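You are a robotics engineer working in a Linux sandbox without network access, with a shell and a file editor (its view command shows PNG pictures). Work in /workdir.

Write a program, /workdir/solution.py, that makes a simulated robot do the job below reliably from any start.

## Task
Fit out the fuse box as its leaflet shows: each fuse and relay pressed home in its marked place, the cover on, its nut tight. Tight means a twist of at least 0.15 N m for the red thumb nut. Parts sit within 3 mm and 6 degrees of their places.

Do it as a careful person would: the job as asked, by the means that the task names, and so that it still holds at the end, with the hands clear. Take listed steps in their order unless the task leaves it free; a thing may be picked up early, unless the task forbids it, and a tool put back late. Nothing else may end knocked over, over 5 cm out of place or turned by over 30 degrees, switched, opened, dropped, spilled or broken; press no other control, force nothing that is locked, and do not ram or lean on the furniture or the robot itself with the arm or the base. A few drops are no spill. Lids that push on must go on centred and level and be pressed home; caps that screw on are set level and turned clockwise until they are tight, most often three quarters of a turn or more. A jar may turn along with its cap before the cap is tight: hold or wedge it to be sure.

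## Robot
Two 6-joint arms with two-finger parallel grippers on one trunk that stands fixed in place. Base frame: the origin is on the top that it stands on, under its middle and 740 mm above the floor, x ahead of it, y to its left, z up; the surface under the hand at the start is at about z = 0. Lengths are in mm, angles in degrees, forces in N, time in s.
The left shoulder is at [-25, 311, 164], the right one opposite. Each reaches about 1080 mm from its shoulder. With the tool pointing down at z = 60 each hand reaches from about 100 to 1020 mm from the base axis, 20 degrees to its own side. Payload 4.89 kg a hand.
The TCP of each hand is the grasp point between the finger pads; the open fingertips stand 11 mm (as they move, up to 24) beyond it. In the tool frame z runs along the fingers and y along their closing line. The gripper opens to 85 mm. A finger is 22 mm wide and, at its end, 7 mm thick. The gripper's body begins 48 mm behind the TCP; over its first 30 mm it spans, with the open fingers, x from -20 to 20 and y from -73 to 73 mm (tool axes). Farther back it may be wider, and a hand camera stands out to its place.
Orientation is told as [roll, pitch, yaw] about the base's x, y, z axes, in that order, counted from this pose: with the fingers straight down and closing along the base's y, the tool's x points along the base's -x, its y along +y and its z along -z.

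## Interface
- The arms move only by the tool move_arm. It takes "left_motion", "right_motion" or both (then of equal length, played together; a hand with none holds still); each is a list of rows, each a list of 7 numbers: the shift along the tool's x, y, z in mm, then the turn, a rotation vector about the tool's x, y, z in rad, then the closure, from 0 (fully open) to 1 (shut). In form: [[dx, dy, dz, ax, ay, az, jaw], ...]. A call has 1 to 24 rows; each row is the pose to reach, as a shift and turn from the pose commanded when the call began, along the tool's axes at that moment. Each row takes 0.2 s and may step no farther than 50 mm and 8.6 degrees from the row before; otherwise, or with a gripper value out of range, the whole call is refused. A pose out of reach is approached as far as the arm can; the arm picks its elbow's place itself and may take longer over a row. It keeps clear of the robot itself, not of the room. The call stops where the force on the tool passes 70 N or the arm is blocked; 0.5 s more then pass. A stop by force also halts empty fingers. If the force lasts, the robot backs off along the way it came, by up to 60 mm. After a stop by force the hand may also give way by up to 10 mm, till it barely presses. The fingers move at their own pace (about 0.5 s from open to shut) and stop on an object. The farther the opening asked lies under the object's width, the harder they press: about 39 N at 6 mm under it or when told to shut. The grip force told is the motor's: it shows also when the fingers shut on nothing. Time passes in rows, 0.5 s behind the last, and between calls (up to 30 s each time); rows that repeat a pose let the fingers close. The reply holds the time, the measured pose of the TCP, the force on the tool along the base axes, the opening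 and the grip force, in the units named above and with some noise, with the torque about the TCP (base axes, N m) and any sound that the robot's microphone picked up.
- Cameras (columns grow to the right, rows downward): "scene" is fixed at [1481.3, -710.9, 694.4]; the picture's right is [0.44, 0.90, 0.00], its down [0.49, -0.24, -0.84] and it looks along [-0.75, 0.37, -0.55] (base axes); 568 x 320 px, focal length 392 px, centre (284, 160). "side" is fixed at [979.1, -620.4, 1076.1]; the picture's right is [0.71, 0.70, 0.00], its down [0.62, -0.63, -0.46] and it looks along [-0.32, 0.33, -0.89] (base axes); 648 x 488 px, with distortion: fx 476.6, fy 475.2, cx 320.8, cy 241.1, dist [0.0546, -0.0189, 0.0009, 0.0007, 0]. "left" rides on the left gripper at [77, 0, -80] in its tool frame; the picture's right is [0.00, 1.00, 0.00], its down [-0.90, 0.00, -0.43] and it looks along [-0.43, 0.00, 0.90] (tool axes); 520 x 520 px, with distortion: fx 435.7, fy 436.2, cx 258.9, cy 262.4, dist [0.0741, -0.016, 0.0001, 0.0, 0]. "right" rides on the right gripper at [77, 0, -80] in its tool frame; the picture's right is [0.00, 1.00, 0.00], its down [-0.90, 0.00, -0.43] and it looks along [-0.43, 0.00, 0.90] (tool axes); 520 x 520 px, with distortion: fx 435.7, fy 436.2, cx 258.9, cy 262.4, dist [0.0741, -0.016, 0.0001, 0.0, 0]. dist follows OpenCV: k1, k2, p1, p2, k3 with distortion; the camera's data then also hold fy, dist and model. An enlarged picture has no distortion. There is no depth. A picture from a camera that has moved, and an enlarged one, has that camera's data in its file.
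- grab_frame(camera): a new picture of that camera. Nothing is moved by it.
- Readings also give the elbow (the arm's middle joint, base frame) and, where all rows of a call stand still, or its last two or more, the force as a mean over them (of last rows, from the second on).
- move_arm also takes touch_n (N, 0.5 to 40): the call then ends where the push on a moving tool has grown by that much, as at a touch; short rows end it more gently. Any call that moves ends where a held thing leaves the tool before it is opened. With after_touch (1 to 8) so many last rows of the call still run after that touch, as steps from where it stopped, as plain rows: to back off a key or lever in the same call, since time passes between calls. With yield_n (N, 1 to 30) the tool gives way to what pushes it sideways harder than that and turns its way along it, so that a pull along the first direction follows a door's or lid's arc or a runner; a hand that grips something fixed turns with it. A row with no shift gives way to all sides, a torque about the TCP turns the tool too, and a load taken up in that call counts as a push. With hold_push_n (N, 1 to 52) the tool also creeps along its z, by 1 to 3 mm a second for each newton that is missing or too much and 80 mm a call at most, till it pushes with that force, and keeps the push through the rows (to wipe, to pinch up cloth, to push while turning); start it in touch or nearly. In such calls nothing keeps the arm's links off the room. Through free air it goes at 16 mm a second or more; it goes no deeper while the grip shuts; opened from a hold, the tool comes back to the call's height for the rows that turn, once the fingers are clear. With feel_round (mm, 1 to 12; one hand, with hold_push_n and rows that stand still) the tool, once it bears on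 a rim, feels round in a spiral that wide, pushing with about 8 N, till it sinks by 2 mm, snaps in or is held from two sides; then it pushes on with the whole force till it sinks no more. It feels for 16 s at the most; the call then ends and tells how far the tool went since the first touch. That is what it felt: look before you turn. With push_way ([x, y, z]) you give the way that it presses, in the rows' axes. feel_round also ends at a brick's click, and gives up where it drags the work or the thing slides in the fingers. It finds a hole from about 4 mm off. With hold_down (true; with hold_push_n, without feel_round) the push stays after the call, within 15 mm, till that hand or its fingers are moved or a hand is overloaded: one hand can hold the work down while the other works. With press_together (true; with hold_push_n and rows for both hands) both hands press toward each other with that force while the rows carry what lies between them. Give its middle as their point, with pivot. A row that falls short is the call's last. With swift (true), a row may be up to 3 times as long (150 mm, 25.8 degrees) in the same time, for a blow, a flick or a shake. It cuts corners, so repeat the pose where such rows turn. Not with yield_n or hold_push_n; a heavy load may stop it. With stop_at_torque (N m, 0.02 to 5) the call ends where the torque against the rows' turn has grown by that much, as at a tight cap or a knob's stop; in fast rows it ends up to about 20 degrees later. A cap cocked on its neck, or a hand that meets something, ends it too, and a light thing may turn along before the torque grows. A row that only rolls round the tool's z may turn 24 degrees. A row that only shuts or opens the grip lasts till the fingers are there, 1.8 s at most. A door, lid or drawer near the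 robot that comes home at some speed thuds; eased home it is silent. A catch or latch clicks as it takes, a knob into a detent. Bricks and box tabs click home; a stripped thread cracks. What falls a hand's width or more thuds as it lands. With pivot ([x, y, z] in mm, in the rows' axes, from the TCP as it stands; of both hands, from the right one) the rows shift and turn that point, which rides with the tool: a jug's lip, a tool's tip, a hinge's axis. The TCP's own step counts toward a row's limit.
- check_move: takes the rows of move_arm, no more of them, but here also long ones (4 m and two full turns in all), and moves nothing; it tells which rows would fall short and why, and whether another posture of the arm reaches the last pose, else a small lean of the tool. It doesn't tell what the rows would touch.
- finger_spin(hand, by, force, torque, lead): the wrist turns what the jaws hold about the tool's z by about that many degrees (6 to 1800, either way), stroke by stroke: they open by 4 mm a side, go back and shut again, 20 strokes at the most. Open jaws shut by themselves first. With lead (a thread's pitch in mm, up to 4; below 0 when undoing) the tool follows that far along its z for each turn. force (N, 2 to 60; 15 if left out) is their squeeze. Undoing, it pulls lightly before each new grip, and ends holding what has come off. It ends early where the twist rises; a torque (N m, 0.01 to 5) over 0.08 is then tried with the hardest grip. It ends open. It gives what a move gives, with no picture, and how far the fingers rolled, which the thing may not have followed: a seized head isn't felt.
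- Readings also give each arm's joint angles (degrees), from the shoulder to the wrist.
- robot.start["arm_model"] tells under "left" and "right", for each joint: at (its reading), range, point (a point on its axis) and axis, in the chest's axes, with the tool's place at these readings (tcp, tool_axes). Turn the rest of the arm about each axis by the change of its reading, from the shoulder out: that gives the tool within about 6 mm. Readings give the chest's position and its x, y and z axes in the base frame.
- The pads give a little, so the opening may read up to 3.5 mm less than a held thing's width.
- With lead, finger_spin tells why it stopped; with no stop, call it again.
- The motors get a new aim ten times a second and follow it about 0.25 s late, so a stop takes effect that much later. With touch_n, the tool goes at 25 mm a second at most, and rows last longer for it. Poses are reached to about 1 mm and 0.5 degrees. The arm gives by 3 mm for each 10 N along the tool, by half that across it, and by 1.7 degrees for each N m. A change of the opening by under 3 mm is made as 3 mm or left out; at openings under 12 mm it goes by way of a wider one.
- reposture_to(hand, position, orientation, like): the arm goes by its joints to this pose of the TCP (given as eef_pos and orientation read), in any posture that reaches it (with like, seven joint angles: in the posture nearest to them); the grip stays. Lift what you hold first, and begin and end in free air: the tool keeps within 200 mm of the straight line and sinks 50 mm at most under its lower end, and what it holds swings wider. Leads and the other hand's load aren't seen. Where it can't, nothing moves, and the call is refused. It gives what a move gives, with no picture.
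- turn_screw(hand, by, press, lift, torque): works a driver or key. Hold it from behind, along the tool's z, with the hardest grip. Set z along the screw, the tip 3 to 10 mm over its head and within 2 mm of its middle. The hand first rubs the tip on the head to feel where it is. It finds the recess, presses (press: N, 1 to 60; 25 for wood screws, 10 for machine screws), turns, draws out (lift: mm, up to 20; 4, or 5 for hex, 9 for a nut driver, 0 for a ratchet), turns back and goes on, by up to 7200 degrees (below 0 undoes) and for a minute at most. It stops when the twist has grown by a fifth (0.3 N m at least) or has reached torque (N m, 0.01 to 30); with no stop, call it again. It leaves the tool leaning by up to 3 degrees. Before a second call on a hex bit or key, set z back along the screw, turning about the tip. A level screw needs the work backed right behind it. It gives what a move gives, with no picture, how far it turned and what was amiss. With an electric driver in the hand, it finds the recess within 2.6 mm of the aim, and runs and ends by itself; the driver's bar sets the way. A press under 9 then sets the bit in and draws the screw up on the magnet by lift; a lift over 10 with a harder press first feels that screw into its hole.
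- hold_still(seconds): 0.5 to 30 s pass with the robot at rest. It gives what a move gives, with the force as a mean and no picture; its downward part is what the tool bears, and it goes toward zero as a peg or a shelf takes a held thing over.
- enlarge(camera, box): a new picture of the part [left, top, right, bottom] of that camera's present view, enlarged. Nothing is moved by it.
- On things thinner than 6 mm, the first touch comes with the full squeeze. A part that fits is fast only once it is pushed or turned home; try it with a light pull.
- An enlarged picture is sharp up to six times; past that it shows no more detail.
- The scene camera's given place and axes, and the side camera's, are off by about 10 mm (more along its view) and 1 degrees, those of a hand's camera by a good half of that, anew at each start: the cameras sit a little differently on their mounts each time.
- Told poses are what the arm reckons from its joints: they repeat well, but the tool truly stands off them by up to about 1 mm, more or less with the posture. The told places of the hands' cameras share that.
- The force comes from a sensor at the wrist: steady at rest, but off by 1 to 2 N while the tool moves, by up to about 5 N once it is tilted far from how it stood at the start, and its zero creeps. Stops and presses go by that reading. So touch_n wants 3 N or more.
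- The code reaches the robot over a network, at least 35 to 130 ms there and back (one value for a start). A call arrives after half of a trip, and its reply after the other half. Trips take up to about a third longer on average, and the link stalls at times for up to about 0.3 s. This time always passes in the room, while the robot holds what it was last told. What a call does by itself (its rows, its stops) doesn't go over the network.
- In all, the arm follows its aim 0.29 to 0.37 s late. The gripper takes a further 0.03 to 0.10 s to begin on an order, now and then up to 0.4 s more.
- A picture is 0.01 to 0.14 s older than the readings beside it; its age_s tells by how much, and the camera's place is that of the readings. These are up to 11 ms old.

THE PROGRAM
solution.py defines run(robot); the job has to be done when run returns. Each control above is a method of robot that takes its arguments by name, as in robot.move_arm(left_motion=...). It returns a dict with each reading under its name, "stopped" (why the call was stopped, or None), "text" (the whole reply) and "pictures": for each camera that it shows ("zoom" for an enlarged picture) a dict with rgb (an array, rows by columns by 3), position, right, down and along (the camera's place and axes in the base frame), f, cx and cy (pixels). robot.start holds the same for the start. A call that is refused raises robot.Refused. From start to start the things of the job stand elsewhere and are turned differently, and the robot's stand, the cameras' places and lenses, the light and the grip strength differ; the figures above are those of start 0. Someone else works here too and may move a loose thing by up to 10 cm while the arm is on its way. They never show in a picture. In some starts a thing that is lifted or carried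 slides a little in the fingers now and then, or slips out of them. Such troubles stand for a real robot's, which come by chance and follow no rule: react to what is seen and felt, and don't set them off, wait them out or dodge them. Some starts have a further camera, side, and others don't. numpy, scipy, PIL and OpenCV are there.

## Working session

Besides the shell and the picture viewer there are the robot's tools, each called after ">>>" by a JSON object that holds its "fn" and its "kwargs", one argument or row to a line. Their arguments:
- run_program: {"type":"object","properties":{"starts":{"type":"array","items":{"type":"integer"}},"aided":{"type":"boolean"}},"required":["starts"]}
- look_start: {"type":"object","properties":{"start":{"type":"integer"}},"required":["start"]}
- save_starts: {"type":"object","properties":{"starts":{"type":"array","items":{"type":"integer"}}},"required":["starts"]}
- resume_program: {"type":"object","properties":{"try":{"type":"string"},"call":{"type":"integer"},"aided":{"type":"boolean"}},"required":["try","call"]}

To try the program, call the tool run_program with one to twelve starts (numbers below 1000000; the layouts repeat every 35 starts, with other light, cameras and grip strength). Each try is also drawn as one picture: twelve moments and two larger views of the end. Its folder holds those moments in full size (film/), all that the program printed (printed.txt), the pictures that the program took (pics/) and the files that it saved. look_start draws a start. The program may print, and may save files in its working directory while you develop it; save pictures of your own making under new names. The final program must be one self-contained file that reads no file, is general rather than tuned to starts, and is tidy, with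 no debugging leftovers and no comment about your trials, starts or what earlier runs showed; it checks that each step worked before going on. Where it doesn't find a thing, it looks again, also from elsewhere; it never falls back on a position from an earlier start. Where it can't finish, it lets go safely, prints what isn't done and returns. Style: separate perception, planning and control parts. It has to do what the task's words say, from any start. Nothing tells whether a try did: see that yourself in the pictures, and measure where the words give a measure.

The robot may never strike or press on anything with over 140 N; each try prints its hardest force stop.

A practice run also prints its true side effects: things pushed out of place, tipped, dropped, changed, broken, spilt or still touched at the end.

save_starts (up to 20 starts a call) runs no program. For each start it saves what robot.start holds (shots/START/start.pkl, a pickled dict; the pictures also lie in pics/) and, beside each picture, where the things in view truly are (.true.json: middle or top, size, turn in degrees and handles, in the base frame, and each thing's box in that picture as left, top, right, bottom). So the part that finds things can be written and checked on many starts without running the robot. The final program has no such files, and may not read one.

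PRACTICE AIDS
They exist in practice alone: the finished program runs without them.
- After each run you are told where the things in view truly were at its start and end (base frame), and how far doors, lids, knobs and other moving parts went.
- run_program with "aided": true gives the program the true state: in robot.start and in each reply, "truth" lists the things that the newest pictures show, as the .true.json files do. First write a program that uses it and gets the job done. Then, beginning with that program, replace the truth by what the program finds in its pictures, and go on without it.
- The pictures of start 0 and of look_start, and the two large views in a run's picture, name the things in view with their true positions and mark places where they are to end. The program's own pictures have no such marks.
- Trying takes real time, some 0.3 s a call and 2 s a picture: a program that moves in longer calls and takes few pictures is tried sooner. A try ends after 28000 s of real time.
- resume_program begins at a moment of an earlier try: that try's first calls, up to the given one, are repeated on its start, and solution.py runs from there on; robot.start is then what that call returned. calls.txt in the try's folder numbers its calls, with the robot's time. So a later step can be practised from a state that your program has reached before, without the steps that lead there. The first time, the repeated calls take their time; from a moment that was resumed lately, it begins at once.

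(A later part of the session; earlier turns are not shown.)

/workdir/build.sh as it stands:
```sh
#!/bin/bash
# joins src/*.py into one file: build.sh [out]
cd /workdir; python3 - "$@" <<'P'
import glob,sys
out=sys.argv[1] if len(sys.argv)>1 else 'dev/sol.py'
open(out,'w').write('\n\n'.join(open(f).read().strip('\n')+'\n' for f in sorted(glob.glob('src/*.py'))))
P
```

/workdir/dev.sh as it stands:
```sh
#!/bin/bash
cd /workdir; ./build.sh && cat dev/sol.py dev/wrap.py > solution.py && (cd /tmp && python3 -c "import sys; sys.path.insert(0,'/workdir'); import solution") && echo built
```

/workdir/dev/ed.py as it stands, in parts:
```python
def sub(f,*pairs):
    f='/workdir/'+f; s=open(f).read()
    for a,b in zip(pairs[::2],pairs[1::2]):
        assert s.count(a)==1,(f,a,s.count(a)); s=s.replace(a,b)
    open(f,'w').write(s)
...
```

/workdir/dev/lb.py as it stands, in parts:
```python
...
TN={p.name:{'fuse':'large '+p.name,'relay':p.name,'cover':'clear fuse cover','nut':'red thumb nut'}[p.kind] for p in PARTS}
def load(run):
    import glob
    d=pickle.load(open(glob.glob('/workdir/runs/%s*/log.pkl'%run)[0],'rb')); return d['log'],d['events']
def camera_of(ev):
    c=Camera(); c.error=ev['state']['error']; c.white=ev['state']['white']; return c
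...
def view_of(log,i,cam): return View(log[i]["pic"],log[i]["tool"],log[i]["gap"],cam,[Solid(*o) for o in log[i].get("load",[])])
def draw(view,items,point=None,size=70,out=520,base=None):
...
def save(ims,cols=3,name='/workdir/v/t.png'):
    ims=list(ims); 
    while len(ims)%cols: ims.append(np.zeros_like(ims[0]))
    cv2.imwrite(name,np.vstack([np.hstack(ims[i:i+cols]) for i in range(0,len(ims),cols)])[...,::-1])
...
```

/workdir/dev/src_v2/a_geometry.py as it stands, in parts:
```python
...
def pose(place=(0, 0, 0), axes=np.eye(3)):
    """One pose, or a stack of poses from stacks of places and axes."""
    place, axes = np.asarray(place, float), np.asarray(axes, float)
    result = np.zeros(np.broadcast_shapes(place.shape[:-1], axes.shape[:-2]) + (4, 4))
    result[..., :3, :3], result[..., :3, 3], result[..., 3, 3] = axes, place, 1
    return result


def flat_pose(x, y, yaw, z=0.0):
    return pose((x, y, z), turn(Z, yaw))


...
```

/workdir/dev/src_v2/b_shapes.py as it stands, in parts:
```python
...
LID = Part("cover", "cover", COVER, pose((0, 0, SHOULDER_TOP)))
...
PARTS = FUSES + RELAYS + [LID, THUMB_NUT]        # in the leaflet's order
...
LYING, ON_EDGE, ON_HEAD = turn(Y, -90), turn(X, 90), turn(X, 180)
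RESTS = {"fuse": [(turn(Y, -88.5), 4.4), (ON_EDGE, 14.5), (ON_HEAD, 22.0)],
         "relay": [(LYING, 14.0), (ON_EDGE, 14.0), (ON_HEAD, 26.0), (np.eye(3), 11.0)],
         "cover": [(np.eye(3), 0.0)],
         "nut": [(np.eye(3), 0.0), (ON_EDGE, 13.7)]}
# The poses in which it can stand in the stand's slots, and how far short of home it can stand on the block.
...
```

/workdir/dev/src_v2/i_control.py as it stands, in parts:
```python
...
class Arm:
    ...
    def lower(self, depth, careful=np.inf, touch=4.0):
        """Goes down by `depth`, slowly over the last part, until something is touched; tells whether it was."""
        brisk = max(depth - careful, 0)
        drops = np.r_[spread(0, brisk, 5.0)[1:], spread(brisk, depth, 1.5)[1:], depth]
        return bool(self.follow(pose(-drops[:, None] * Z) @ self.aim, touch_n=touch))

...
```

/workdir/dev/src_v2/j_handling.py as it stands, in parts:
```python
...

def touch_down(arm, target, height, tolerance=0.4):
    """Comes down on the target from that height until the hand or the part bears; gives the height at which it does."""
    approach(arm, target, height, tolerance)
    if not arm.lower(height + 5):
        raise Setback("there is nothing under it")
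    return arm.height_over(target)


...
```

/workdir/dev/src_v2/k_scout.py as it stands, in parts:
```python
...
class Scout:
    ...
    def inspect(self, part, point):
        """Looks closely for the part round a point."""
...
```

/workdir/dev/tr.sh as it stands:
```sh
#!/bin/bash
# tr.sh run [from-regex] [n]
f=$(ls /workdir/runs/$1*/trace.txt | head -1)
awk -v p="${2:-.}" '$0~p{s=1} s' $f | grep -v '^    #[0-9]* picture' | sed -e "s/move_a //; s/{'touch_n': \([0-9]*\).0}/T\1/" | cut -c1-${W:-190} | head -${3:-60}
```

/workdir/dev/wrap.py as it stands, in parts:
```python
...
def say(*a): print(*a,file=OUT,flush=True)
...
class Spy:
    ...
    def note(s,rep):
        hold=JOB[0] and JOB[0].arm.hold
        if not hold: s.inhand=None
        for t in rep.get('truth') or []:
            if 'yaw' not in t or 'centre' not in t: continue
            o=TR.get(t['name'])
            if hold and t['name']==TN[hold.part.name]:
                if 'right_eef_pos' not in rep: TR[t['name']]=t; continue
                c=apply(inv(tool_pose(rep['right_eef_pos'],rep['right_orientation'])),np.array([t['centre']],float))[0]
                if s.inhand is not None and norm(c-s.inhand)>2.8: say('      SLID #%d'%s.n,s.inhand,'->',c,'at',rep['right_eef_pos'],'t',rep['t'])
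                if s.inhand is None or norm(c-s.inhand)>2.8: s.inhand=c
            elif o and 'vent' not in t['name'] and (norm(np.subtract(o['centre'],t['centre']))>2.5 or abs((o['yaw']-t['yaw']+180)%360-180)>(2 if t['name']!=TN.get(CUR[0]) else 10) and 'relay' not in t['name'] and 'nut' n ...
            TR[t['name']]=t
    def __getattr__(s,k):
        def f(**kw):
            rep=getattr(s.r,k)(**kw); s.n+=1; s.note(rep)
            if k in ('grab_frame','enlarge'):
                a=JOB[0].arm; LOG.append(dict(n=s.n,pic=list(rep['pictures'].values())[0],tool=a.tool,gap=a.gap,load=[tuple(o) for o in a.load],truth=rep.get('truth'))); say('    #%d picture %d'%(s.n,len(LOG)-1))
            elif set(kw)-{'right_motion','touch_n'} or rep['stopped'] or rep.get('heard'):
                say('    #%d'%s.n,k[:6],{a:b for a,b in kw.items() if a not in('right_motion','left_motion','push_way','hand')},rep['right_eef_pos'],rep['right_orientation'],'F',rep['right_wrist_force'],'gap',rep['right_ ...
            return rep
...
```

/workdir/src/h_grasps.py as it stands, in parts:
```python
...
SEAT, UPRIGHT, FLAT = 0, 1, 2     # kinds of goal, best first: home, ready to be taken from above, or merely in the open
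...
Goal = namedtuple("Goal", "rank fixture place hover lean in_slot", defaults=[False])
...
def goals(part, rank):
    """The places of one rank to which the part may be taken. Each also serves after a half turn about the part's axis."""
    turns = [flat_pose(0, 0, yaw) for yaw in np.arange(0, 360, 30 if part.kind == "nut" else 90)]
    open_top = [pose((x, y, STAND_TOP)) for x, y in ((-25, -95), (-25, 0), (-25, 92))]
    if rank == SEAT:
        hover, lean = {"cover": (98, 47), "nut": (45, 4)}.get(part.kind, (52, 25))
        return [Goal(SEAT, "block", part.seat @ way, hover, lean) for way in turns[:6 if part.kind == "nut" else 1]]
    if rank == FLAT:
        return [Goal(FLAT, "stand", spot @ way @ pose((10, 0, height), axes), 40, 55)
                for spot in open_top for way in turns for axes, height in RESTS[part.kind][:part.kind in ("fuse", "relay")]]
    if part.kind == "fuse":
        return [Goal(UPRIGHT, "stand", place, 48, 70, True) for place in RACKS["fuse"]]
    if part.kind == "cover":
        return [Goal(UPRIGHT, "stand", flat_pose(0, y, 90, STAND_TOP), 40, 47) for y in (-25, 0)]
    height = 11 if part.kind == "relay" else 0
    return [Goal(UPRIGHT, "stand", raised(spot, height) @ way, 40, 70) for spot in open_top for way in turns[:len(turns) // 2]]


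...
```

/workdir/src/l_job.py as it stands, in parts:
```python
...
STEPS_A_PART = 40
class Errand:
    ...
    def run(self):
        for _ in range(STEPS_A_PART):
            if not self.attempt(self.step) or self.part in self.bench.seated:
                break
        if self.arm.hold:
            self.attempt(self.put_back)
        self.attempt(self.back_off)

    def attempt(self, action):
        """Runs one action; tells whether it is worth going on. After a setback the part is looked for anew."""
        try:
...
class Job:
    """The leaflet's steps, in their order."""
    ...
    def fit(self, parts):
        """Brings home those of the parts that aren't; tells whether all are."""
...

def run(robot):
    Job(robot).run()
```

```bash
cd /workdir && python3 - <<'E'
exec(open('dev/ed.py').read())
sub('src/h_grasps.py','''        return [Goal(FLAT, "stand", spot @ way @ pose((10, 0, height), axes), 40, 55)
                for spot in open_top for way in turns for axes, height in RESTS[part.kind][:part.kind in ("fuse", "relay")]]
''','''        return [Goal(FLAT, "stand", spot @ flat_pose(0, 0, yaw) @ pose((*-(axes @ part.shape.middle)[:2], height), axes), 40, 55)
                for axes, height in RESTS[part.kind][:1] if axes[2, 2] < 0.5 for spot in open_top for yaw in (0, 90, 180, 270)]
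''')
sub('src/b_shapes.py','"nut": [(np.eye(3), 0.0), (ON_EDGE, 13.7)]}','"nut": [(ON_EDGE, 13.7), (np.eye(3), 0.0)]}')
sub('src/j_handling.py','''def touch_down(arm, target, height, tolerance=0.4):''','''def touch_down(arm, target, height, tolerance=0.4):''',
'arm.lower(height + 5)','arm.lower(height + 9)')
sub('src/l_job.py','''            self.attempt(self.put_back)
        self.attempt(self.back_off)
''','''            self.attempt(self.put_back)
        self.attempt(self.back_off)
        if self.place is None and self.last_seen is not None and self.part not in self.bench.seated:
            self.attempt(lambda: self.scout.inspect(self.part, self.last_seen))      # so that it is kept clear of
''')
sub('dev/wrap.py','''            rep=getattr(s.r,k)(**kw); s.n+=1; s.note(rep)
''','''            hold=JOB[0] and JOB[0].arm.hold
            if k=='move_arm' and hold and DROP.get(hold.part.name,0)>0 and set(kw)=={'right_motion'} and len(kw['right_motion'])>5 and RNG.random()<.7:
                DROP[hold.part.name]-=1; rows=np.array(kw['right_motion']); j=RNG.integers(1,len(rows)) if RNG.random()<.6 else len(rows)-1; rows=np.r_[rows,rows[[-1]*3]][:j+3][:24]; rows[j:,6]=1-(hold.width+25)/85.3
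                s.r.move_arm(right_motion=rows.tolist()); rep=dict(s.r.move_arm(right_motion=[[0]*6+[1]]*4)); rep['stopped']='the held thing left the tool'; s.n+=2; say('    FORCED DROP',rep['right_eef_pos'],rep['right_orientation'],rep['right_finger_gap']); s.note(rep); return rep
            rep=getattr(s.r,k)(**kw); s.n+=1; s.note(rep)
''','''def run(robot):
    spy=Spy(robot); JOB[0]=Job(spy)
''','''DROP={}; ONLY=None; RNG=np.random.default_rng()
exec(open('/workdir/dev/mode.py').read())
def run(robot):
    spy=Spy(robot); JOB[0]=Job(spy)
    if ONLY: JOB[0].assemble=lambda:[(JOB[0].bench.doubted.add('block') if n=='thumb nut' else 0,JOB[0].fit([PN[n]])) for n in ONLY if n!='thumb nut' or LID in JOB[0].bench.seated]
''')
open('dev/mode.py','w').write("DROP={'cover':3,'thumb nut':3}; ONLY=['cover','thumb nut']; STEPS_A_PART=22\n")
E
./dev.sh; (timeout 300 python3 dev/p5.py 1 40 nut > /tmp/a.txt & timeout 300 python3 dev/p5.py 2 40 nut,cover > /tmp/b.txt; wait) 2>&1 | tail -5; cat /tmp/a.txt /tmp/b.txt
```

```text
built
1 26 thumb nut rest 0 level 0 blk [ -59. -245.] std [441. -83.] z [0.5 0.8 0. ] FAIL[1039. -448.   14.]
2 15 thumb nut rest 0 level 0 blk [-49. -97.] std [148.  -7.] z [1.  0.2 0. ] FAIL[ 796. -322.   14.]
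3 18 thumb nut rest 0 level 0 blk [  36. -110.] std [250. -19.] z [-1.  -0.2  0. ] FAIL[ 898. -334.   14.]
4 17 thumb nut rest 0 level 0 blk [ 151. -135.] std [371. -52.] z [ 0.9 -0.4  0. ] FAIL[1019. -367.   14.]
5 9 thumb nut rest 0 level 0 blk [ 23. -98.] std [244. -26.] z [-0.5 -0.9  0. ] FAIL[ 892. -341.   14.]
10 25 thumb nut rest 0 level 0 blk [  81. -207.] std [ 298. -112.] z [-0.7  0.7  0. ] FAIL[ 946. -427.   14.]
11 32 thumb nut rest 0 level 0 blk [   0. -139.] std [212. -59.] z [-0.2 -1.   0. ] FAIL[ 860. -424.   14.]
12 16 thumb nut rest 0 level 0 blk [ -99. -168.] std [114. -87.] z [-0.6  0.8  0. ] FAIL[ 712. -452.   14.]
13 31 thumb nut rest 0 level 0 blk [  81. -187.] std [ 293. -107.] z [ 0.8 -0.6  0. ] FAIL[ 941. -422.   14.]
14 25 thumb nut rest 0 level 0 blk [  98. -235.] std [ 315. -140.] z [-0.2  1.   0. ] FAIL[ 963. -455.   14.]
17 17 thumb nut rest 0 level 0 blk [ 77. -89.] std [297.  -6.] z [ 0.7 -0.7  0. ] FAIL[ 945. -321.   14.]
18 3 thumb nut rest 0 level 0 blk [ 106. -156.] std [318. -76.] z [-0.9 -0.4  0. ] FAIL[ 966. -391.   14.]
19 16 thumb nut rest 0 level 70 blk [-35. -42.] std [176.  40.] z [-0.2 -1.   0. ] FAIL[ 774. -325.   84.]
23 6 thumb nut rest 0 level 0 blk [ 42. -97.] std [254. -17.] z [ 1.  -0.2  0. ] FAIL[ 902. -332.   14.]
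24 33 thumb nut rest 0 level 70 blk [-77.  -2.] std [266. -54.] z [-0.9 -0.5  0. ] FAIL[ 864. -419.   84.]
30 4 thumb nut rest 0 level 0 blk [  74. -138.] std [286. -58.] z [-1.   0.3  0. ] FAIL[ 934. -373.   14.]
31 21 thumb nut rest 0 level 0 blk [  53. -140.] std [283. -53.] z [ 0.1 -1.   0. ] FAIL[ 931. -368.   14.]
32 30 thumb nut rest 0 level 0 blk [-100. -219.] std [ 123. -147.] z [0.9 0.4 0. ] FAIL[ 771. -462.   14.]
33 18 thumb nut rest 0 level 0 blk [  47. -143.] std [261. -52.] z [0. 1. 0.] FAIL[ 909. -367.   14.]
34 17 thumb nut rest 0 level 0 blk [ 154. -153.] std [374. -70.] z [-0.9 -0.4  0. ] FAIL[1022. -385.   14.]
35 13 thumb nut rest 0 level 0 blk [ 147. -122.] std [356. -25.] z [0.8 0.6 0. ] FAIL[1004. -390.   14.]
36 30 thumb nut rest 0 level 0 blk [-59. -89.] std [161. -16.] z [-0.6 -0.8  0. ] FAIL[ 809. -331.   14.]
37 13 thumb nut rest 0 level 0 blk [ 109. -118.] std [318. -22.] z [0.9 0.5 0. ] FAIL[ 966. -387.   14.]
39 0 thumb nut rest 0 level 70 blk [ 27. -23.] std [236.  58.] z [-0.6  0.8  0. ] FAIL[ 884. -257.   84.]
2 32 thumb nut rest 0 level 0 blk [ -26. -191.] std [ 186. -111.] z [-0.9  0.4  0. ] FAIL[ 834. -476.   14.]
4 24 thumb nut rest 0 level 0 blk [  85. -103.] std [306. -19.] z [-0.4 -0.9  0. ] FAIL[ 954. -334.   14.]
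8 6 thumb nut rest 0 level 70 blk [ 34. -30.] std [246.  50.] z [0.2 1.  0. ] FAIL[ 894. -265.   84.]
9 27 thumb nut rest 0 level 70 blk [ 20. -42.] std [232.  38.] z [1. 0. 0.] FAIL[ 880. -277.   84.]
11 26 thumb nut rest 0 level 0 blk [ -78. -274.] std [ 471. -100.] z [-0.7  0.7  0. ] FAIL[1069. -465.   14.]
14 18 thumb nut rest 0 level 0 blk [   8. -128.] std [222. -37.] z [-0.7  0.7  0. ] FAIL[ 870. -352.   14.]
19 5 thumb nut rest 0 level 0 blk [137. 115.] std [392. -84.] z [ 1.  -0.1  0. ] FAIL[1040. -399.   14.]
20 7 thumb nut rest 0 level 0 blk [ 270. -129.] std [470. -79.] z [1. 0. 0.] FAIL[1068. -444.   14.]
25 16 thumb nut rest 0 level 0 blk [-43. -92.] std [168. -10.] z [0.5 0.9 0. ] FAIL[ 766. -375.   14.]
27 5 thumb nut rest 0 level 70 blk [19. 30.] std [276.   3.] z [ 0.9 -0.4  0. ] FAIL[ 924. -312.   84.]
30 11 thumb nut rest 0 level 0 blk [  93. -121.] std [313. -46.] z [-0.4  0.9  0. ] FAIL[ 961. -361.   14.]
33 20 thumb nut rest 0 level 70 blk [-57. -37.] std [150.  50.] z [0.7 0.8 0. ] FAIL[ 798. -265.   84.]
37 5 thumb nut rest 0 level 0 blk [125. 113.] std [387. -74.] z [ 0.8 -0.5  0. ] FAIL[1035. -389.   14.]
39 6 thumb nut rest 0 level 0 blk [  85. -140.] std [297. -60.] z [-0.8 -0.6  0. ] FAIL[ 945. -375.   14.]
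```

>>> {"fn": "run_program", "kwargs": {
  "starts": [15,16,17,18],
  "aided": true
}}

```text
start 15: the program ran to its end; ended at 392 s after 231 calls; force stops 0; side effects: none; picture: runs/024_start15/film.png
truly, at the start (base frame, mm): fuse block middle [857.0, -232.0, 47.0], turned -7.0 degrees; clear fuse cover middle [1063.0, -255.0, 34.0], turned 86.0 degrees; large yellow fuse middle [595.0, -477.0, 4.0], turned -103.0 degrees; large green fuse middle [731.0, -374.0, 4.0], turned -170.0 degrees; large orange fuse middle [490.0, -282.0, 4.0], turned 126.0 degrees; large red fuse middle [566.0, -322.0, 4.0], turned 47.0 degrees; large blue fuse middle [848.0, -406.0, 4.0], turned -8.0 degrees; large white fuse middle [969.0, -363.0, 4.0], turned 58.0 degrees; black relay middle [491.0, -381.0, 14.0], turned 91.0 degrees; grey relay middle [678.0, -469.0, 14.0], turned -30.0 degrees; red thumb nut middle [786.0, -363.0, 8.0], turned 114.0 degrees; model boat leaflet middle [519.0, 30.0, 133.0], turned -90.0 degrees; cabin roof middle [372.0, 30.0, 21.0], turned -90.0 degrees; roof rest middle [372.0, 30.0, 6.0], turned -90.0 degrees; model hull middle [255.0, 30.0, 26.0], turned -90.0 degrees; mushroom vent middle [325.0, -247.0, 20.0], turned -90.0 degrees
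truly, at the end (base frame, mm): fuse block middle [857.0, -232.0, 47.0], turned -7.0 degrees; clear fuse cover middle [1048.0, -208.0, 40.0], turned 1.0 degrees; large yellow fuse middle [595.0, -477.0, 4.0], turned -103.0 degrees; large green fuse middle [731.0, -374.0, 4.0], turned -170.0 degrees; large orange fuse middle [490.0, -282.0, 4.0], turned 126.0 degrees; large red fuse middle [566.0, -322.0, 4.0], turned 47.0 degrees; large blue fuse middle [848.0, -406.0, 4.0], turned -8.0 degrees; large white fuse middle [969.0, -363.0, 4.0], turned 58.0 degrees; black relay middle [491.0, -381.0, 14.0], turned 91.0 degrees; grey relay middle [678.0, -469.0, 14.0], turned -30.0 degrees; red thumb nut middle [786.0, -363.0, 8.0], turned 114.0 degrees; fuse stand middle [648.0, -315.0, 9.0], turned 0.0 degrees; model boat leaflet middle [519.0, 30.0, 133.0], turned -90.0 degrees; red cabin middle [340.0, 330.0, 21.0], turned -90.0 degrees; model water can middle [325.0, -403.0, 25.0], turned -90.0 degrees
truly, parts that move: kitchen scale tare button slides from 0 (shut) to 2 (open) mm: -0 at the start, -0 to -0 on the way, -0 at the end
Not done: the yellow fuse (its turn never came).
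Not done: the green fuse (its turn never came).
Not done: the orange fuse (its turn never came).
Not done: the red fuse (its turn never came).
Not done: the blue fuse (its turn never came).
Not done: the white fuse (its turn never came).
Not done: the black relay (its turn never came).
Not done: the grey relay (its turn never came).
Not done: the cover (the fingers met something on the way down).
Not done: the thumb nut (its turn never came).
cov:slipped out of the | cov:slipped out of the | cov:the fingers met so | cov:isn't where was | cov:the fingers met so | slide | cov:isn't where was | cov:the fingers met so

start 16: the program ran to its end; ended at 409 s after 231 calls; force stops 0; side effects: dc box nut on the floor; picture: runs/024_start16/film.png
truly, at the start (base frame, mm): fuse block middle [808.0, -283.0, 47.0], turned 1.0 degrees; clear fuse cover middle [1010.0, -391.0, 34.0], turned 84.0 degrees; large yellow fuse middle [811.0, -408.0, 4.0], turned 107.0 degrees; large green fuse middle [742.0, -385.0, 4.0], turned 47.0 degrees; large orange fuse middle [440.0, -321.0, 4.0], turned 22.0 degrees; large red fuse middle [472.0, -400.0, 4.0], turned -138.0 degrees; large blue fuse middle [895.0, -439.0, 4.0], turned -82.0 degrees; large white fuse middle [881.0, -485.0, 4.0], turned 140.0 degrees; black relay middle [468.0, -479.0, 14.0], turned 135.0 degrees; grey relay middle [699.0, -446.0, 14.0], turned -26.0 degrees; red thumb nut middle [729.0, -504.0, 8.0], turned -15.0 degrees; model boat leaflet middle [469.0, -20.0, 133.0], turned -90.0 degrees; model water can middle [275.0, -453.0, 25.0], turned -90.0 degrees; mushroom vent middle [275.0, -401.0, 20.0], turned -90.0 degrees; bow board middle [205.0, -453.0, 32.0], turned -90.0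 degrees; model chimney middle [275.0, -349.0, 30.0], turned -90.0 degrees
truly, at the end (base frame, mm): fuse block middle [808.0, -283.0, 47.0], turned 1.0 degrees; clear fuse cover middle [808.0, -283.0, 48.0], turned 1.0 degrees; large yellow fuse middle [811.0, -408.0, 4.0], turned 107.0 degrees; large green fuse middle [742.0, -385.0, 4.0], turned 47.0 degrees; large orange fuse middle [440.0, -321.0, 4.0], turned 22.0 degrees; large red fuse middle [473.0, -405.0, 4.0], turned -138.0 degrees; large blue fuse middle [895.0, -439.0, 4.0], turned -82.0 degrees; large white fuse middle [881.0, -485.0, 4.0], turned 140.0 degrees; black relay middle [468.0, -479.0, 14.0], turned 135.0 degrees; grey relay middle [699.0, -446.0, 14.0], turned -26.0 degrees; red thumb nut middle [4042.0, -241.0, -726.0], turned -5.0 degrees; fuse stand middle [598.0, -365.0, 9.0], turned 0.0 degrees; red cabin middle [290.0, 280.0, 21.0], turned -90.0 degrees; model boat leaflet middle [469.0, -20.0, 133.0], turned -90.0 degrees
truly, parts that move: kitchen scale tare button slides from 0 (shut) to 2 (open) mm: -0 at the start, -0 to -0 on the way, -0 at the end
Not done: the yellow fuse (its turn never came).
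Not done: the green fuse (its turn never came).
Not done: the orange fuse (its turn never came).
Not done: the red fuse (its turn never came).
Not done: the blue fuse (its turn never came).
Not done: the white fuse (its turn never came).
Not done: the black relay (its turn never came).
Not done: the grey relay (its turn never came).
Not done: the thumb nut (it slipped out of the fingers).
cov:slipped out of the | cov:slipped out of the | cov:slipped out of the | cov:slipped out of the | thu:slipped out of the | slide

start 17: the program ran to its end; ended at 309 s after 158 calls; force stops 0; side effects: none; picture: runs/024_start17/film.png
truly, at the start (base frame, mm): fuse block middle [868.0, -232.0, 47.0], turned 0.0 degrees; clear fuse cover middle [1096.0, -259.0, 34.0], turned 90.0 degrees; large yellow fuse middle [790.0, -460.0, 4.0], turned -152.0 degrees; large green fuse middle [514.0, -268.0, 4.0], turned -1.0 degrees; large orange fuse middle [707.0, -179.0, 4.0], turned -45.0 degrees; large red fuse middle [728.0, -374.0, 4.0], turned -13.0 degrees; large blue fuse middle [920.0, -438.0, 4.0], turned -111.0 degrees; large white fuse middle [669.0, -464.0, 4.0], turned 74.0 degrees; black relay middle [825.0, -371.0, 14.0], turned -136.0 degrees; grey relay middle [776.0, -384.0, 14.0], turned -180.0 degrees; red thumb nut middle [1008.0, -383.0, 8.0], turned 138.0 degrees; model boat leaflet middle [519.0, 30.0, 133.0], turned -90.0 degrees; model water can middle [325.0, -403.0, 25.0], turned -90.0 degrees; bow board middle [255.0, -403.0, 32.0], turned -90.0 degrees; model chimney middle [325.0, -299.0, 30.0], turned -90.0 degrees; model headlamp middle [255.0, -351.0, 25.0], turned -90.0 degrees
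truly, at the end (base frame, mm): fuse block middle [868.0, -232.0, 47.0], turned 0.0 degrees; clear fuse cover middle [952.0, -250.0, 61.0], turned 148.0 degrees; large yellow fuse middle [790.0, -460.0, 4.0], turned -152.0 degrees; large green fuse middle [514.0, -268.0, 4.0], turned -1.0 degrees; large orange fuse middle [707.0, -179.0, 4.0], turned -45.0 degrees; large red fuse middle [728.0, -374.0, 4.0], turned -13.0 degrees; large blue fuse middle [920.0, -438.0, 4.0], turned -111.0 degrees; large white fuse middle [669.0, -464.0, 4.0], turned 74.0 degrees; black relay middle [825.0, -371.0, 14.0], turned -136.0 degrees; grey relay middle [776.0, -384.0, 14.0], turned -180.0 degrees; red thumb nut middle [1008.0, -383.0, 8.0], turned 138.0 degrees; fuse stand middle [648.0, -315.0, 9.0], turned 0.0 degrees; model boat leaflet middle [519.0, 30.0, 133.0], turned -90.0 degrees; model water can middle [325.0, -403.0, 25.0], turned -90.0 degrees
Not done: the yellow fuse (its turn never came).
Not done: the green fuse (its turn never came).
Not done: the orange fuse (its turn never came).
Not done: the red fuse (its turn never came).
Not done: the blue fuse (its turn never came).
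Not done: the white fuse (its turn never came).
Not done: the black relay (its turn never came).
Not done: the grey relay (its turn never came).
Not done: the cover (it slipped out of the fingers).
Not done: the thumb nut (its turn never came).
cov:slipped out of the | cov:slipped out of the

start 18: the program ran to its end; ended at 336 s after 185 calls; force stops 0; side effects: none; picture: runs/024_start18/film.png
truly, at the start (base frame, mm): fuse block middle [862.0, -224.0, 47.0], turned 0.0 degrees; clear fuse cover middle [1085.0, -298.0, 34.0], turned 89.0 degrees; large yellow fuse middle [988.0, -375.0, 4.0], turned 87.0 degrees; large green fuse middle [951.0, -438.0, 4.0], turned -28.0 degrees; large orange fuse middle [833.0, -449.0, 4.0], turned -13.0 degrees; large red fuse middle [830.0, -393.0, 4.0], turned -2.0 degrees; large blue fuse middle [768.0, -454.0, 4.0], turned -172.0 degrees; large white fuse middle [884.0, -429.0, 4.0], turned 98.0 degrees; black relay middle [510.0, -313.0, 14.0], turned -117.0 degrees; grey relay middle [763.0, -383.0, 14.0], turned -125.0 degrees; red thumb nut middle [894.0, -372.0, 8.0], turned 60.0 degrees; model boat leaflet middle [519.0, 30.0, 133.0], turned -90.0 degrees; cabin roof middle [372.0, 30.0, 21.0], turned -90.0 degrees; model water can middle [325.0, -403.0, 25.0], turned -90.0 degrees; roof rest middle [372.0, 30.0, 6.0], turned -90.0 degrees; mushroom vent middle [325.0, -351.0, 20.0], turned -90.0 degrees
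truly, at the end (base frame, mm): fuse block middle [863.0, -224.0, 47.0], turned 0.0 degrees; clear fuse cover middle [863.0, -224.0, 48.0], turned -180.0 degrees; large yellow fuse middle [988.0, -375.0, 4.0], turned 87.0 degrees; large green fuse middle [951.0, -438.0, 4.0], turned -28.0 degrees; large orange fuse middle [833.0, -449.0, 4.0], turned -13.0 degrees; large red fuse middle [830.0, -393.0, 4.0], turned -2.0 degrees; large blue fuse middle [768.0, -454.0, 4.0], turned -172.0 degrees; large white fuse middle [884.0, -429.0, 4.0], turned 98.0 degrees; black relay middle [510.0, -313.0, 14.0], turned -117.0 degrees; grey relay middle [763.0, -383.0, 14.0], turned -125.0 degrees; red thumb nut middle [869.0, -267.0, 75.0], turned -53.0 degrees; fuse stand middle [648.0, -315.0, 9.0], turned 0.0 degrees; model boat leaflet middle [519.0, 30.0, 133.0], turned -90.0 degrees; model water can middle [325.0, -403.0, 25.0], turned -90.0 degrees
truly, parts that move: kitchen scale tare button slides from 0 (shut) to 2 (open) mm: -0 at the start, -0 to -0 on the way, -0 at the end
Not done: the yellow fuse (its turn never came).
Not done: the green fuse (its turn never came).
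Not done: the orange fuse (its turn never came).
Not done: the red fuse (its turn never came).
Not done: the blue fuse (its turn never came).
Not done: the white fuse (its turn never came).
Not done: the black relay (its turn never came).
Not done: the grey relay (its turn never came).
Not done: the thumb nut (it slipped out of the fingers).
cov:slipped out of the | cov:slipped out of the | thu:slipped out of the | thu:slipped out of the
```

```bash
cd /workdir; for s in 15 16 17 18; do echo "--- $s"; W=175 dev/tr.sh 024_start$s "== cover" 75 | grep -v "slots due\|^ goal\|check e\|find e.*missing \[\]" ; done
```

```text
--- 15
== cover
 grasp e4 ('lean 38', array([ 2.7, 10.1, 81. ]), 36.0) 0.4s
  refit e5 1.53 moved 2.4/0.2 err [-1.4 -1.4 -0.5] yaw 0.4 tilt 0.0/0
    FORCED DROP [1051.9, -252.6, 141.6] [0.0, 37.4, 161.7] 0.0
      SLID #51 [-20.4  -0.3  45.7] -> [-59.2   1.   90.2] at [1051.9, -252.6, 141.6] t 108.4
  !! SETBACK it slipped out of the fingers
  found cover 1.26 [1057.7 -257.5   61. ] err [-1.3 -1.5 -0.5] yaw -0.3 tilt 0.0/0
 grasp e7 ('lean 37', array([ 2.3,  8.6, 81. ]), 36.0) 0.4s
  refit e8 1.55 moved 0.4/0.1 err [-1.4 -1.  -0.5] yaw -0.2 tilt 0.0/0
    FORCED DROP [966.0, -248.5, 231.2] [-14.2, -22.2, 51.2] 0.0
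      SLID #66 [-21.2  -0.4  43.9] -> [ -4.6  13.8 211.5] at [966.0, -248.5, 231.2] t 134.8
  !! SETBACK it slipped out of the fingers
  find e10 1s missing ['cover']
  follow_up e11 2
  found cover 0.95 [1047.  -206.4   61. ] err [-1.   1.6 -6.5] yaw -1.5 tilt 0.0/4
 grasp e13 ('lean 30', array([-7.8, -2.1, 81.4]), 36.0) 0.4s
  refit e14 1.01 moved 2.5/2.3 err [-1.5 -0.9 -6.5] yaw 0.8 tilt 0.0/4
    #86 T4 [1038.9, -211.7, 85.7] [-0.1, -29.9, 17.0] F [0.2, -0.3, 0.7] gap 44.0 the force
  !! SETBACK the fingers met something on the way down
  found cover 0.78 [1046.6 -208.9   61. ] err [-1.4 -0.9 -6.5] yaw 0.6 tilt 0.0/4
 grasp e16 ('lean 30', array([-7. , -4. , 81.4]), 36.0) 0.4s
  refit e17 0.75 moved 13.5/1.5 err [10.4  5.7 -6.5] yaw -0.9 tilt 0.0/4
  !! SETBACK it isn't where it was
  found cover 0.69 [1047.3 -208.8   61. ] err [-0.7 -0.8 -6.5] yaw 0.8 tilt 0.0/4
 grasp e19 ('lean 30', array([-8. ,  0. , 81.4]), 36.0) 0.5s
  refit e20 0.91 moved 1.3/1.2 err [-1.1 -2.1 -6.5] yaw 2.0 tilt 0.0/4
    #108 T4 [1039.4, -210.6, 85.2] [0.0, -30.2, 2.9] F [0.3, 0.0, 0.9] gap 43.5 the force
  !! SETBACK the fingers met something on the way down
  found cover 0.68 [1048.6 -208.7   61. ] err [ 0.6 -0.7 -6.5] yaw -0.6 tilt 0.0/4
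 grasp e22 ('lean 30', array([-7. , -4. , 81.4]), 36.0) 0.5s
 slide [-6.  0.  0.] 4.5s
  refit e23 1.22 moved 9.4/0.4 err [10.   0.1 -6.5] yaw -0.9 tilt 0.0/4
  !! SETBACK it isn't where it was
  found cover 0.73 [1048.3 -209.    61. ] err [ 0.3 -1.  -6.5] yaw -0.7 tilt 0.0/4
 grasp e25 ('lean 30', array([-7. , -4. , 81.4]), 36.0) 0.5s
  refit e26 1.42 moved 1.8/1.4 err [ 1.4 -2.4 -6.5] yaw 0.7 tilt 0.0/4
    #128 T4 [1042.5, -215.1, 86.0] [0.2, 30.2, -148.2] F [0.4, 0.6, 1.5] gap 43.3 the force
  !! SETBACK the fingers met something on the way down
  find e27 1s missing ['cover']
  follow_up e28 2
  find e29 1s missing ['cover']
  follow_up e30 11
      TRUTH #166 diesel filter leaflet [890.0, 181.0, 133.0] 180.0 -> [890.0, 168.0, 133.0] -177.0 0 tcp [680.6, 164.3, 193.2] t 294.1
      TRUTH #168 diesel filter leaflet [890.0, 168.0, 133.0] -177.0 -> [891.0, 151.0, 138.0] -176.0 3 tcp [705.1, 156.2, 192.5] t 296.0
      TRUTH #168 fuse box leaflet [870.0, -33.0, 133.0] 0.0 -> [872.0, -42.0, 133.0] 2.0 0 tcp [705.1, 156.2, 192.5] t 296.0
  find e31 0s missing ['cover']
      TRUTH #170 diesel filter leaflet [891.0, 151.0, 138.0] -176.0 -> [891.0, 158.0, 133.0] -176.0 0 tcp [973.2, -185.8, 208.8] t 301.6
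  find e32 1s missing ['cover']
  follow_up e33 20
  find e34 1s missing ['cover']
  follow_up e35 29
  find e36 1s missing ['cover']
  find e37 1s missing ['cover']
  => False 44s [1048.0, -208.0, 40.0]
calls 231 pictures 100 cpu 114
SUM ['cov:slipped out of the', 'cov:slipped out of the', 'cov:the fingers met so', "cov:isn't where was", 'cov:the fingers met so', 'slide', "cov:isn't where was", 'cov:the fi
--- 16
== cover
 grasp e2 ('lean 15', array([-2.6,  9.9, 80.9]), 36.0) 0.9s
  refit e3 1.04 moved 1.1/0.5 err [ 0.2  0.4 -0.5] yaw 0.1 tilt 0.0/0
    FORCED DROP [1000.0, -392.7, 128.0] [-0.1, -15.0, 9.2] 0.0
      SLID #30 [ 2.6  0.2 48.7] -> [14.5  0.2 93.4] at [1000.0, -392.7, 128.0] t 69.3
  !! SETBACK it slipped out of the fingers
  found cover 1.27 [1009.4 -389.    61. ] err [-0.6  2.  -0.5] yaw 0.2 tilt 0.0/0
 grasp e5 ('lean 15', array([ 2.6,  9.9, 80.9]), 36.0) 0.8s
  refit e6 1.19 moved 0.4/0.2 err [-0.4  2.3 -0.5] yaw 0.0 tilt 0.0/0
    FORCED DROP [999.8, -385.2, 128.9] [0.2, 14.9, 159.2] 0.0
      SLID #44 [-0.6 -0.6 49.4] -> [-13.   -0.8  94.7] at [999.8, -385.2, 128.9] t 92.1
  !! SETBACK it slipped out of the fingers
  found cover 1.35 [1011.1 -387.1   61. ] err [ 0.1  1.9 -0.5] yaw 0.3 tilt 0.0/0
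 grasp e8 ('lean 15', array([ 2.6,  9.9, 80.9]), 36.0) 0.8s
  refit e9 0.91 moved 0.6/0.2 err [ 0.   2.4 -0.5] yaw 0.1 tilt 0.0/0
    FORCED DROP [1001.5, -383.2, 140.8] [-0.2, 15.0, 159.1] 0.0
      SLID #60 [-1.4 -0.  49.2] -> [-15.6   0.8 106.4] at [1001.5, -383.2, 140.8] t 117.6
  !! SETBACK it slipped out of the fingers
  found cover 1.33 [1012.5 -385.7   61. ] err [-0.5  2.3 -0.5] yaw 0.0 tilt 0.0/0
 grasp e11 ('lean 15', array([ 3. , 11.3, 80.9]), 36.0) 0.6s
  refit e12 1.16 moved 0.5/0.3 err [-0.1  2.7 -0.5] yaw -0.3 tilt 0.0/0
      SLID #73 [-0.2  0.3 50. ] -> [-16.4   0.4 107. ] at [1001.9, -381.3, 141.6] t 137.9
    #73 {} [1001.9, -381.3, 141.6] [-0.1, 15.1, 158.3] F [0.4, 0.3, 0.5] gap 0.0 the held thing left the tool; the comman
  !! SETBACK it slipped out of the fingers
  found cover 1.28 [1012.3 -383.9   61. ] err [-0.7  2.1 -0.5] yaw -0.1 tilt 0.0/0
 grasp e14 ('lean 15', array([ 2.6,  9.9, 80.9]), 36.0) 0.7s
  refit e15 1.07 moved 0.4/0.4 err [-0.4  2.4 -0.5] yaw -0.6 tilt 0.0/0
    #93 T4 [810.7, -272.3, 95.5] [-0.1, 15.0, 75.7] F [0.2, 0.0, 0.1] gap 34.8 the force
  touch at -0.7 [-0.4 -0.3]
    #94 {'hold_push_n': 20} [810.9, -272.2, 95.3] [-0.1, 15.2, 75.6] F [-4.4, -1.1, 18.8] gap 34.8 
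  close_cover [-0.1 -0.2 -0.9]
  => True 11s [808.0, -283.0, 48.0]
== thumb nut
  locate e18 1s 2 block [ 808.2 -281.5] 0.81 ([808.0, -283.0], 1.0)
 grasp e19 ('lean 0', array([ 0. ,  0. , 26.6]), 27.4) 1.4s
  refit e20 1.51 moved 1.8/0.0 err [ 1.4  1.1 -0.5] yaw 11.9 tilt 0.0/0
    FORCED DROP [730.6, -503.3, 86.1] [0.1, -0.2, 27.0] 0.0
      SLID #111 [ 2.3 -0.  18.5] -> [-1189.7  -441.5   815.5] at [730.6, -503.3, 86.1] t 203.9
  !! SETBACK it slipped out of the fingers
      TRUTH #112 red thumb nut [1993.0, -354.0, -726.0] -162.0 -> [2741.0, -123.0, -726.0] 174.0 90 tcp [756.2, -513.6, 126.7] t 205.6
      TRUTH #113 red thumb nut [2741.0, -123.0, -726.0] 174.0 -> [2758.0, -125.0, -726.0] 175.0 90 tcp None t None
      TRUTH #114 red thumb nut [2758.0, -125.0, -726.0] 175.0 -> [3422.0, -186.0, -726.0] -5.0 90 tcp [708.6, -448.6, 116.1] t 207.9
      TRUTH #115 red thumb nut [3422.0, -186.0, -726.0] -5.0 -> [3434.0, -187.0, -726.0] -5.0 90 tcp None t None
      TRUTH #116 red thumb nut [3434.0, -187.0, -726.0] -5.0 -> [3980.0, -236.0, -726.0] 175.0 90 tcp [773.9, -481.5, 120.2] t 211.5
      TRUTH #117 red thumb nut [3980.0, -236.0, -726.0] 175.0 -> [3984.0, -236.0, -726.0] 175.0 90 tcp None t None
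  find e21 0s missing ['thumb nut']
      TRUTH #118 red thumb nut [3984.0, -236.0, -726.0] 175.0 -> [4042.0, -241.0, -726.0] -5.0 90 tcp [730.6, -535.7, 275.2] t 214.6
  follow_up e22 2
  follow_up e23 11
  found thumb nut 0.91 [ 478.8 -392.7    8.5] err [-3563.2  -151.7   733.5] yaw -175.0 tilt 0.0/90
 grasp e25 None 0.5s
 slide [ 0. -6.  0.] 38.5s
  refit e26 1.13 moved 3.4/0.0 err [-3566.6  -152.1   733.5] yaw -175.0 tilt 0.0/90
    #152 T4 [475.6, -394.0, 32.4] [-0.1, 0.1, -59.8] F [0.2, -0.1, 0.9] gap 0.0 the force
  touch at -5.8 [ 0.2 -0.9]
      TRUTH #153 large red fuse [472.0, -400.0, 4.0] -138.0 -> [473.0, -405.0, 4.0] -138.0 88 tcp [476.0, -399.6, 32.1] t 298.5
    #153 {'hold_push_n': 5} [476.0, -399.6, 32.1] [0.0, 0.2, -59.8] F [-1.5, 0.5, 5.9] gap 0.0 
  find e27 0s missing ['thumb nut']
  follow_up e28 2
  find e29 1s missing ['thumb nut']
  follow_up e30 11
  follow_up e31 20
  follow_up e32 29
  find e33 1s missing ['thumb nut']
  => False 66s [4042.0, -241.0, -726.0]
calls 231 pictures 86 cpu 131
SUM ['cov:slipped out of the', 'cov:slipped out of the', 'cov:slipped out of the', 'cov:slipped out of the', 'thu:slipped out of the', 'slide']
--- 17
== cover
 grasp e2 ('lean 45', array([ 2.5,  9.3, 80.2]), 36.0) 0.5s
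  refit e3 1.55 moved 4.2/1.0 err [-4.9  2.1 -0.5] yaw 0.2 tilt 0.0/0
    FORCED DROP [1081.0, -254.6, 140.2] [-0.2, 45.0, 165.3] 0.0
      SLID #28 [-22.9   0.2  43.7] -> [-67.1  -0.2  83.1] at [1081.0, -254.6, 140.2] t 71.6
  !! SETBACK it slipped out of the fingers
  found cover 1.21 [1089.  -254.9   61. ] err [-3.   2.1 -0.5] yaw 0.4 tilt 0.0/0
 grasp e5 ('lean 38', array([-2.7, 10.1, 81. ]), 36.0) 0.5s
  refit e6 1.04 moved 2.8/0.8 err [-0.4  1.2 -0.5] yaw 1.2 tilt 0.0/0
    FORCED DROP [896.8, -242.7, 201.0] [2.7, -32.0, 93.3] 0.0
      SLID #45 [20.5 -1.  44.1] -> [ 83.1 -60.  110.5] at [896.8, -242.7, 201.0] t 102.7
  !! SETBACK it slipped out of the fingers
  find e8 2s missing ['cover']
  follow_up e9 2
  find e10 1s missing ['cover']
  follow_up e11 11
  find e12 1s missing ['cover']
  find e13 1s missing ['cover']
  find e14 3s missing ['cover']
  follow_up e15 20
  find e16 1s missing ['cover']
  find e17 2s missing ['cover']
  follow_up e18 29
  find e19 1s missing ['cover']
  find e20 0s missing ['cover']
  found cover 0.69 [ 960.6 -248.8   76. ] err [  8.6   1.2 -12.5] yaw -13.8 tilt 0.0/19
  => False 48s [952.0, -250.0, 61.0]
calls 158 pictures 69 cpu 98
SUM ['cov:slipped out of the', 'cov:slipped out of the']
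--- 18
== cover
 grasp e2 ('lean 38', array([-2.7, 10.1, 81. ]), 36.0) 0.4s
  refit e3 1.19 moved 2.1/0.1 err [ 1.3  1.1 -0.5] yaw 0.3 tilt 0.0/0
    FORCED DROP [867.3, -233.6, 194.4] [-0.1, -37.4, 105.1] 0.0
      SLID #29 [22.5 -1.2 43.3] -> [ 81.2   3.1 122.2] at [867.3, -233.6, 194.4] t 75.3
  !! SETBACK it slipped out of the fingers
  found cover 0.95 [ 863.4 -222.4   76. ] err [1.4 2.6 0.5] yaw -0.0 tilt 0.0/0
 grasp e6 ('lean 0', array([-0. ,  0. , 78.9]), 36.0) 2.1s
  refit e7 1.17 moved 1.5/0.0 err [2.  1.3 0.5] yaw 0.0 tilt 0.0/0
    FORCED DROP [863.9, -223.9, 153.8] [0.1, -0.1, 104.8] 0.0
      SLID #43 [ 1.   0.7 47. ] -> [  0.1   0.7 105.8] at [863.9, -223.9, 153.8] t 102.4
  !! SETBACK it slipped out of the fingers
  found cover 1.03 [ 863.9 -222.3   76. ] err [0.9 1.7 0.5] yaw -0.4 tilt 0.0/0
 grasp e9 ('lean 0', array([ 0. ,  0. , 78.9]), 36.0) 1.7s
  refit e10 1.24 moved 0.6/0.1 err [1.4 1.4 0.5] yaw -0.3 tilt 0.0/0
    #65 T4 [863.2, -223.4, 96.0] [0.0, -0.1, 120.2] F [-1.6, -0.1, -2.1] gap 36.0 the force
  touch at +1.8 [-1.1 -0.2]
    #66 {'hold_push_n': 20} [863.3, -223.3, 93.8] [0.0, 0.0, 120.2] F [-9.3, -0.2, 18.3] gap 36.0 
  close_cover [-1.  -0.1 -0.4]
  => True 8s [863.0, -224.0, 48.0]
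== thumb nut
  locate e13 1s 2 block [ 864.3 -222.3] 0.31 ([863.0, -224.0], 0.0)
 grasp e14 ('lean 0', array([ 0. ,  0. , 26.6]), 27.4) 1.6s
  refit e15 1.53 moved 1.4/0.0 err [ 0.9  2.4 -0.5] yaw -50.7 tilt 0.0/0
    FORCED DROP [895.1, -369.6, 86.5] [-0.1, 0.1, 129.1] 0.0
      SLID #81 [ 1.1  0.9 19.2] -> [ 0.4  9.7 78.5] at [895.1, -369.6, 86.5] t 172.6
  !! SETBACK it slipped out of the fingers
  found thumb nut 1.64 [ 889.2 -374.     8.5] err [ 1.2  2.  -0.5] yaw -30.5 tilt 0.0/0
 grasp e17 ('lean 0', array([-0. ,  0. , 26.6]), 27.4) 1.1s
  refit e18 1.54 moved 0.9/0.0 err [ 0.3  1.7 -0.5] yaw -30.5 tilt 0.0/0
    FORCED DROP [864.3, -222.1, 152.9] [0.0, -0.2, 135.4] 0.0
      SLID #96 [ 1.4  0.7 20.1] -> [35.1 28.7 77.8] at [864.3, -222.1, 152.9] t 198.3
  !! SETBACK it slipped out of the fingers
  find e20 1s missing ['thumb nut']
  follow_up e21 2
  find e22 1s missing ['thumb nut']
  follow_up e23 11
  find e24 1s missing ['thumb nut']
  follow_up e25 20
  follow_up e26 29
  find e27 1s missing ['thumb nut']
  find e28 0s missing ['thumb nut']
  => False 27s [869.0, -267.0, 75.0]
calls 185 pictures 70 cpu 88
SUM ['cov:slipped out of the', 'cov:slipped out of the', 'thu:slipped out of the', 'thu:slipped out of the']
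```

```bash
cd /workdir && cat dev/r7.py; cat > dev/r12.py <<'E'
exec(open('/workdir/dev/lb.py').read())
ims=[]
for a in sys.argv[1:]:
    run,ei,name,size=a.split(':'); log,E=load(run); e=E[int(ei)]; cam=camera_of(e); p=[q for q in PARTS if q.name.startswith(name)][0]; t=e['truth'][TN[p.name]]
    print(a,e['kind'],{k:v for k,v in t.items() if k in('centre','yaw','tilt','size')})
    for i in range(e['pic']-2,e['pic']+1):
        ims.append(draw(view_of(log,i,cam),[],np.array(t['centre'],float),float(size),400))
save(ims,3)
E
python3 dev/r12.py 024_start18:20:thumb:90 024_start17:8:cover:280 024_start15:10:cover:280
```

```text
exec(open('/workdir/dev/lb.py').read())
# r7 run event part : draws the views of an event
ims=[]
for a in sys.argv[1:]:
    run,i,pn=a.split(':'); log,E=load(run); e=E[int(i)]; p=[p for p in PARTS if p.name.startswith(pn)][0]
    cam=camera_of(e); B=bench_of(e)
    F=e['result'][p.name][0] if e['kind']=='find' and p.name in e['result'] else B.places.get(p.name)
    c=np.array(e['truth'][TN[p.name]]['centre'],float)
    for k in range(min(e.get('nviews',1),3)):
        v=view_of(log,e['pic']-k,cam)
        ims+=[draw(v,[(p.shape.at(F),(255,0,255))] if F is not None else [],c,int(os.environ.get('S',130)),400)]
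save(ims,min(3,len(ims)))
024_start18:20:thumb:90 find {'centre': [869.0, -267.0, 75.0], 'size': [28.0, 28.0, 15.0], 'yaw': -53.0, 'tilt': 180}
024_start17:8:cover:280 find {'centre': [952.0, -250.0, 61.0], 'size': [184.0, 96.0, 67.0], 'yaw': 148.0, 'tilt': 19}
024_start15:10:cover:280 find {'centre': [1048.0, -208.0, 40.0], 'size': [184.0, 96.0, 67.0], 'yaw': 1.0, 'tilt': 4}
```

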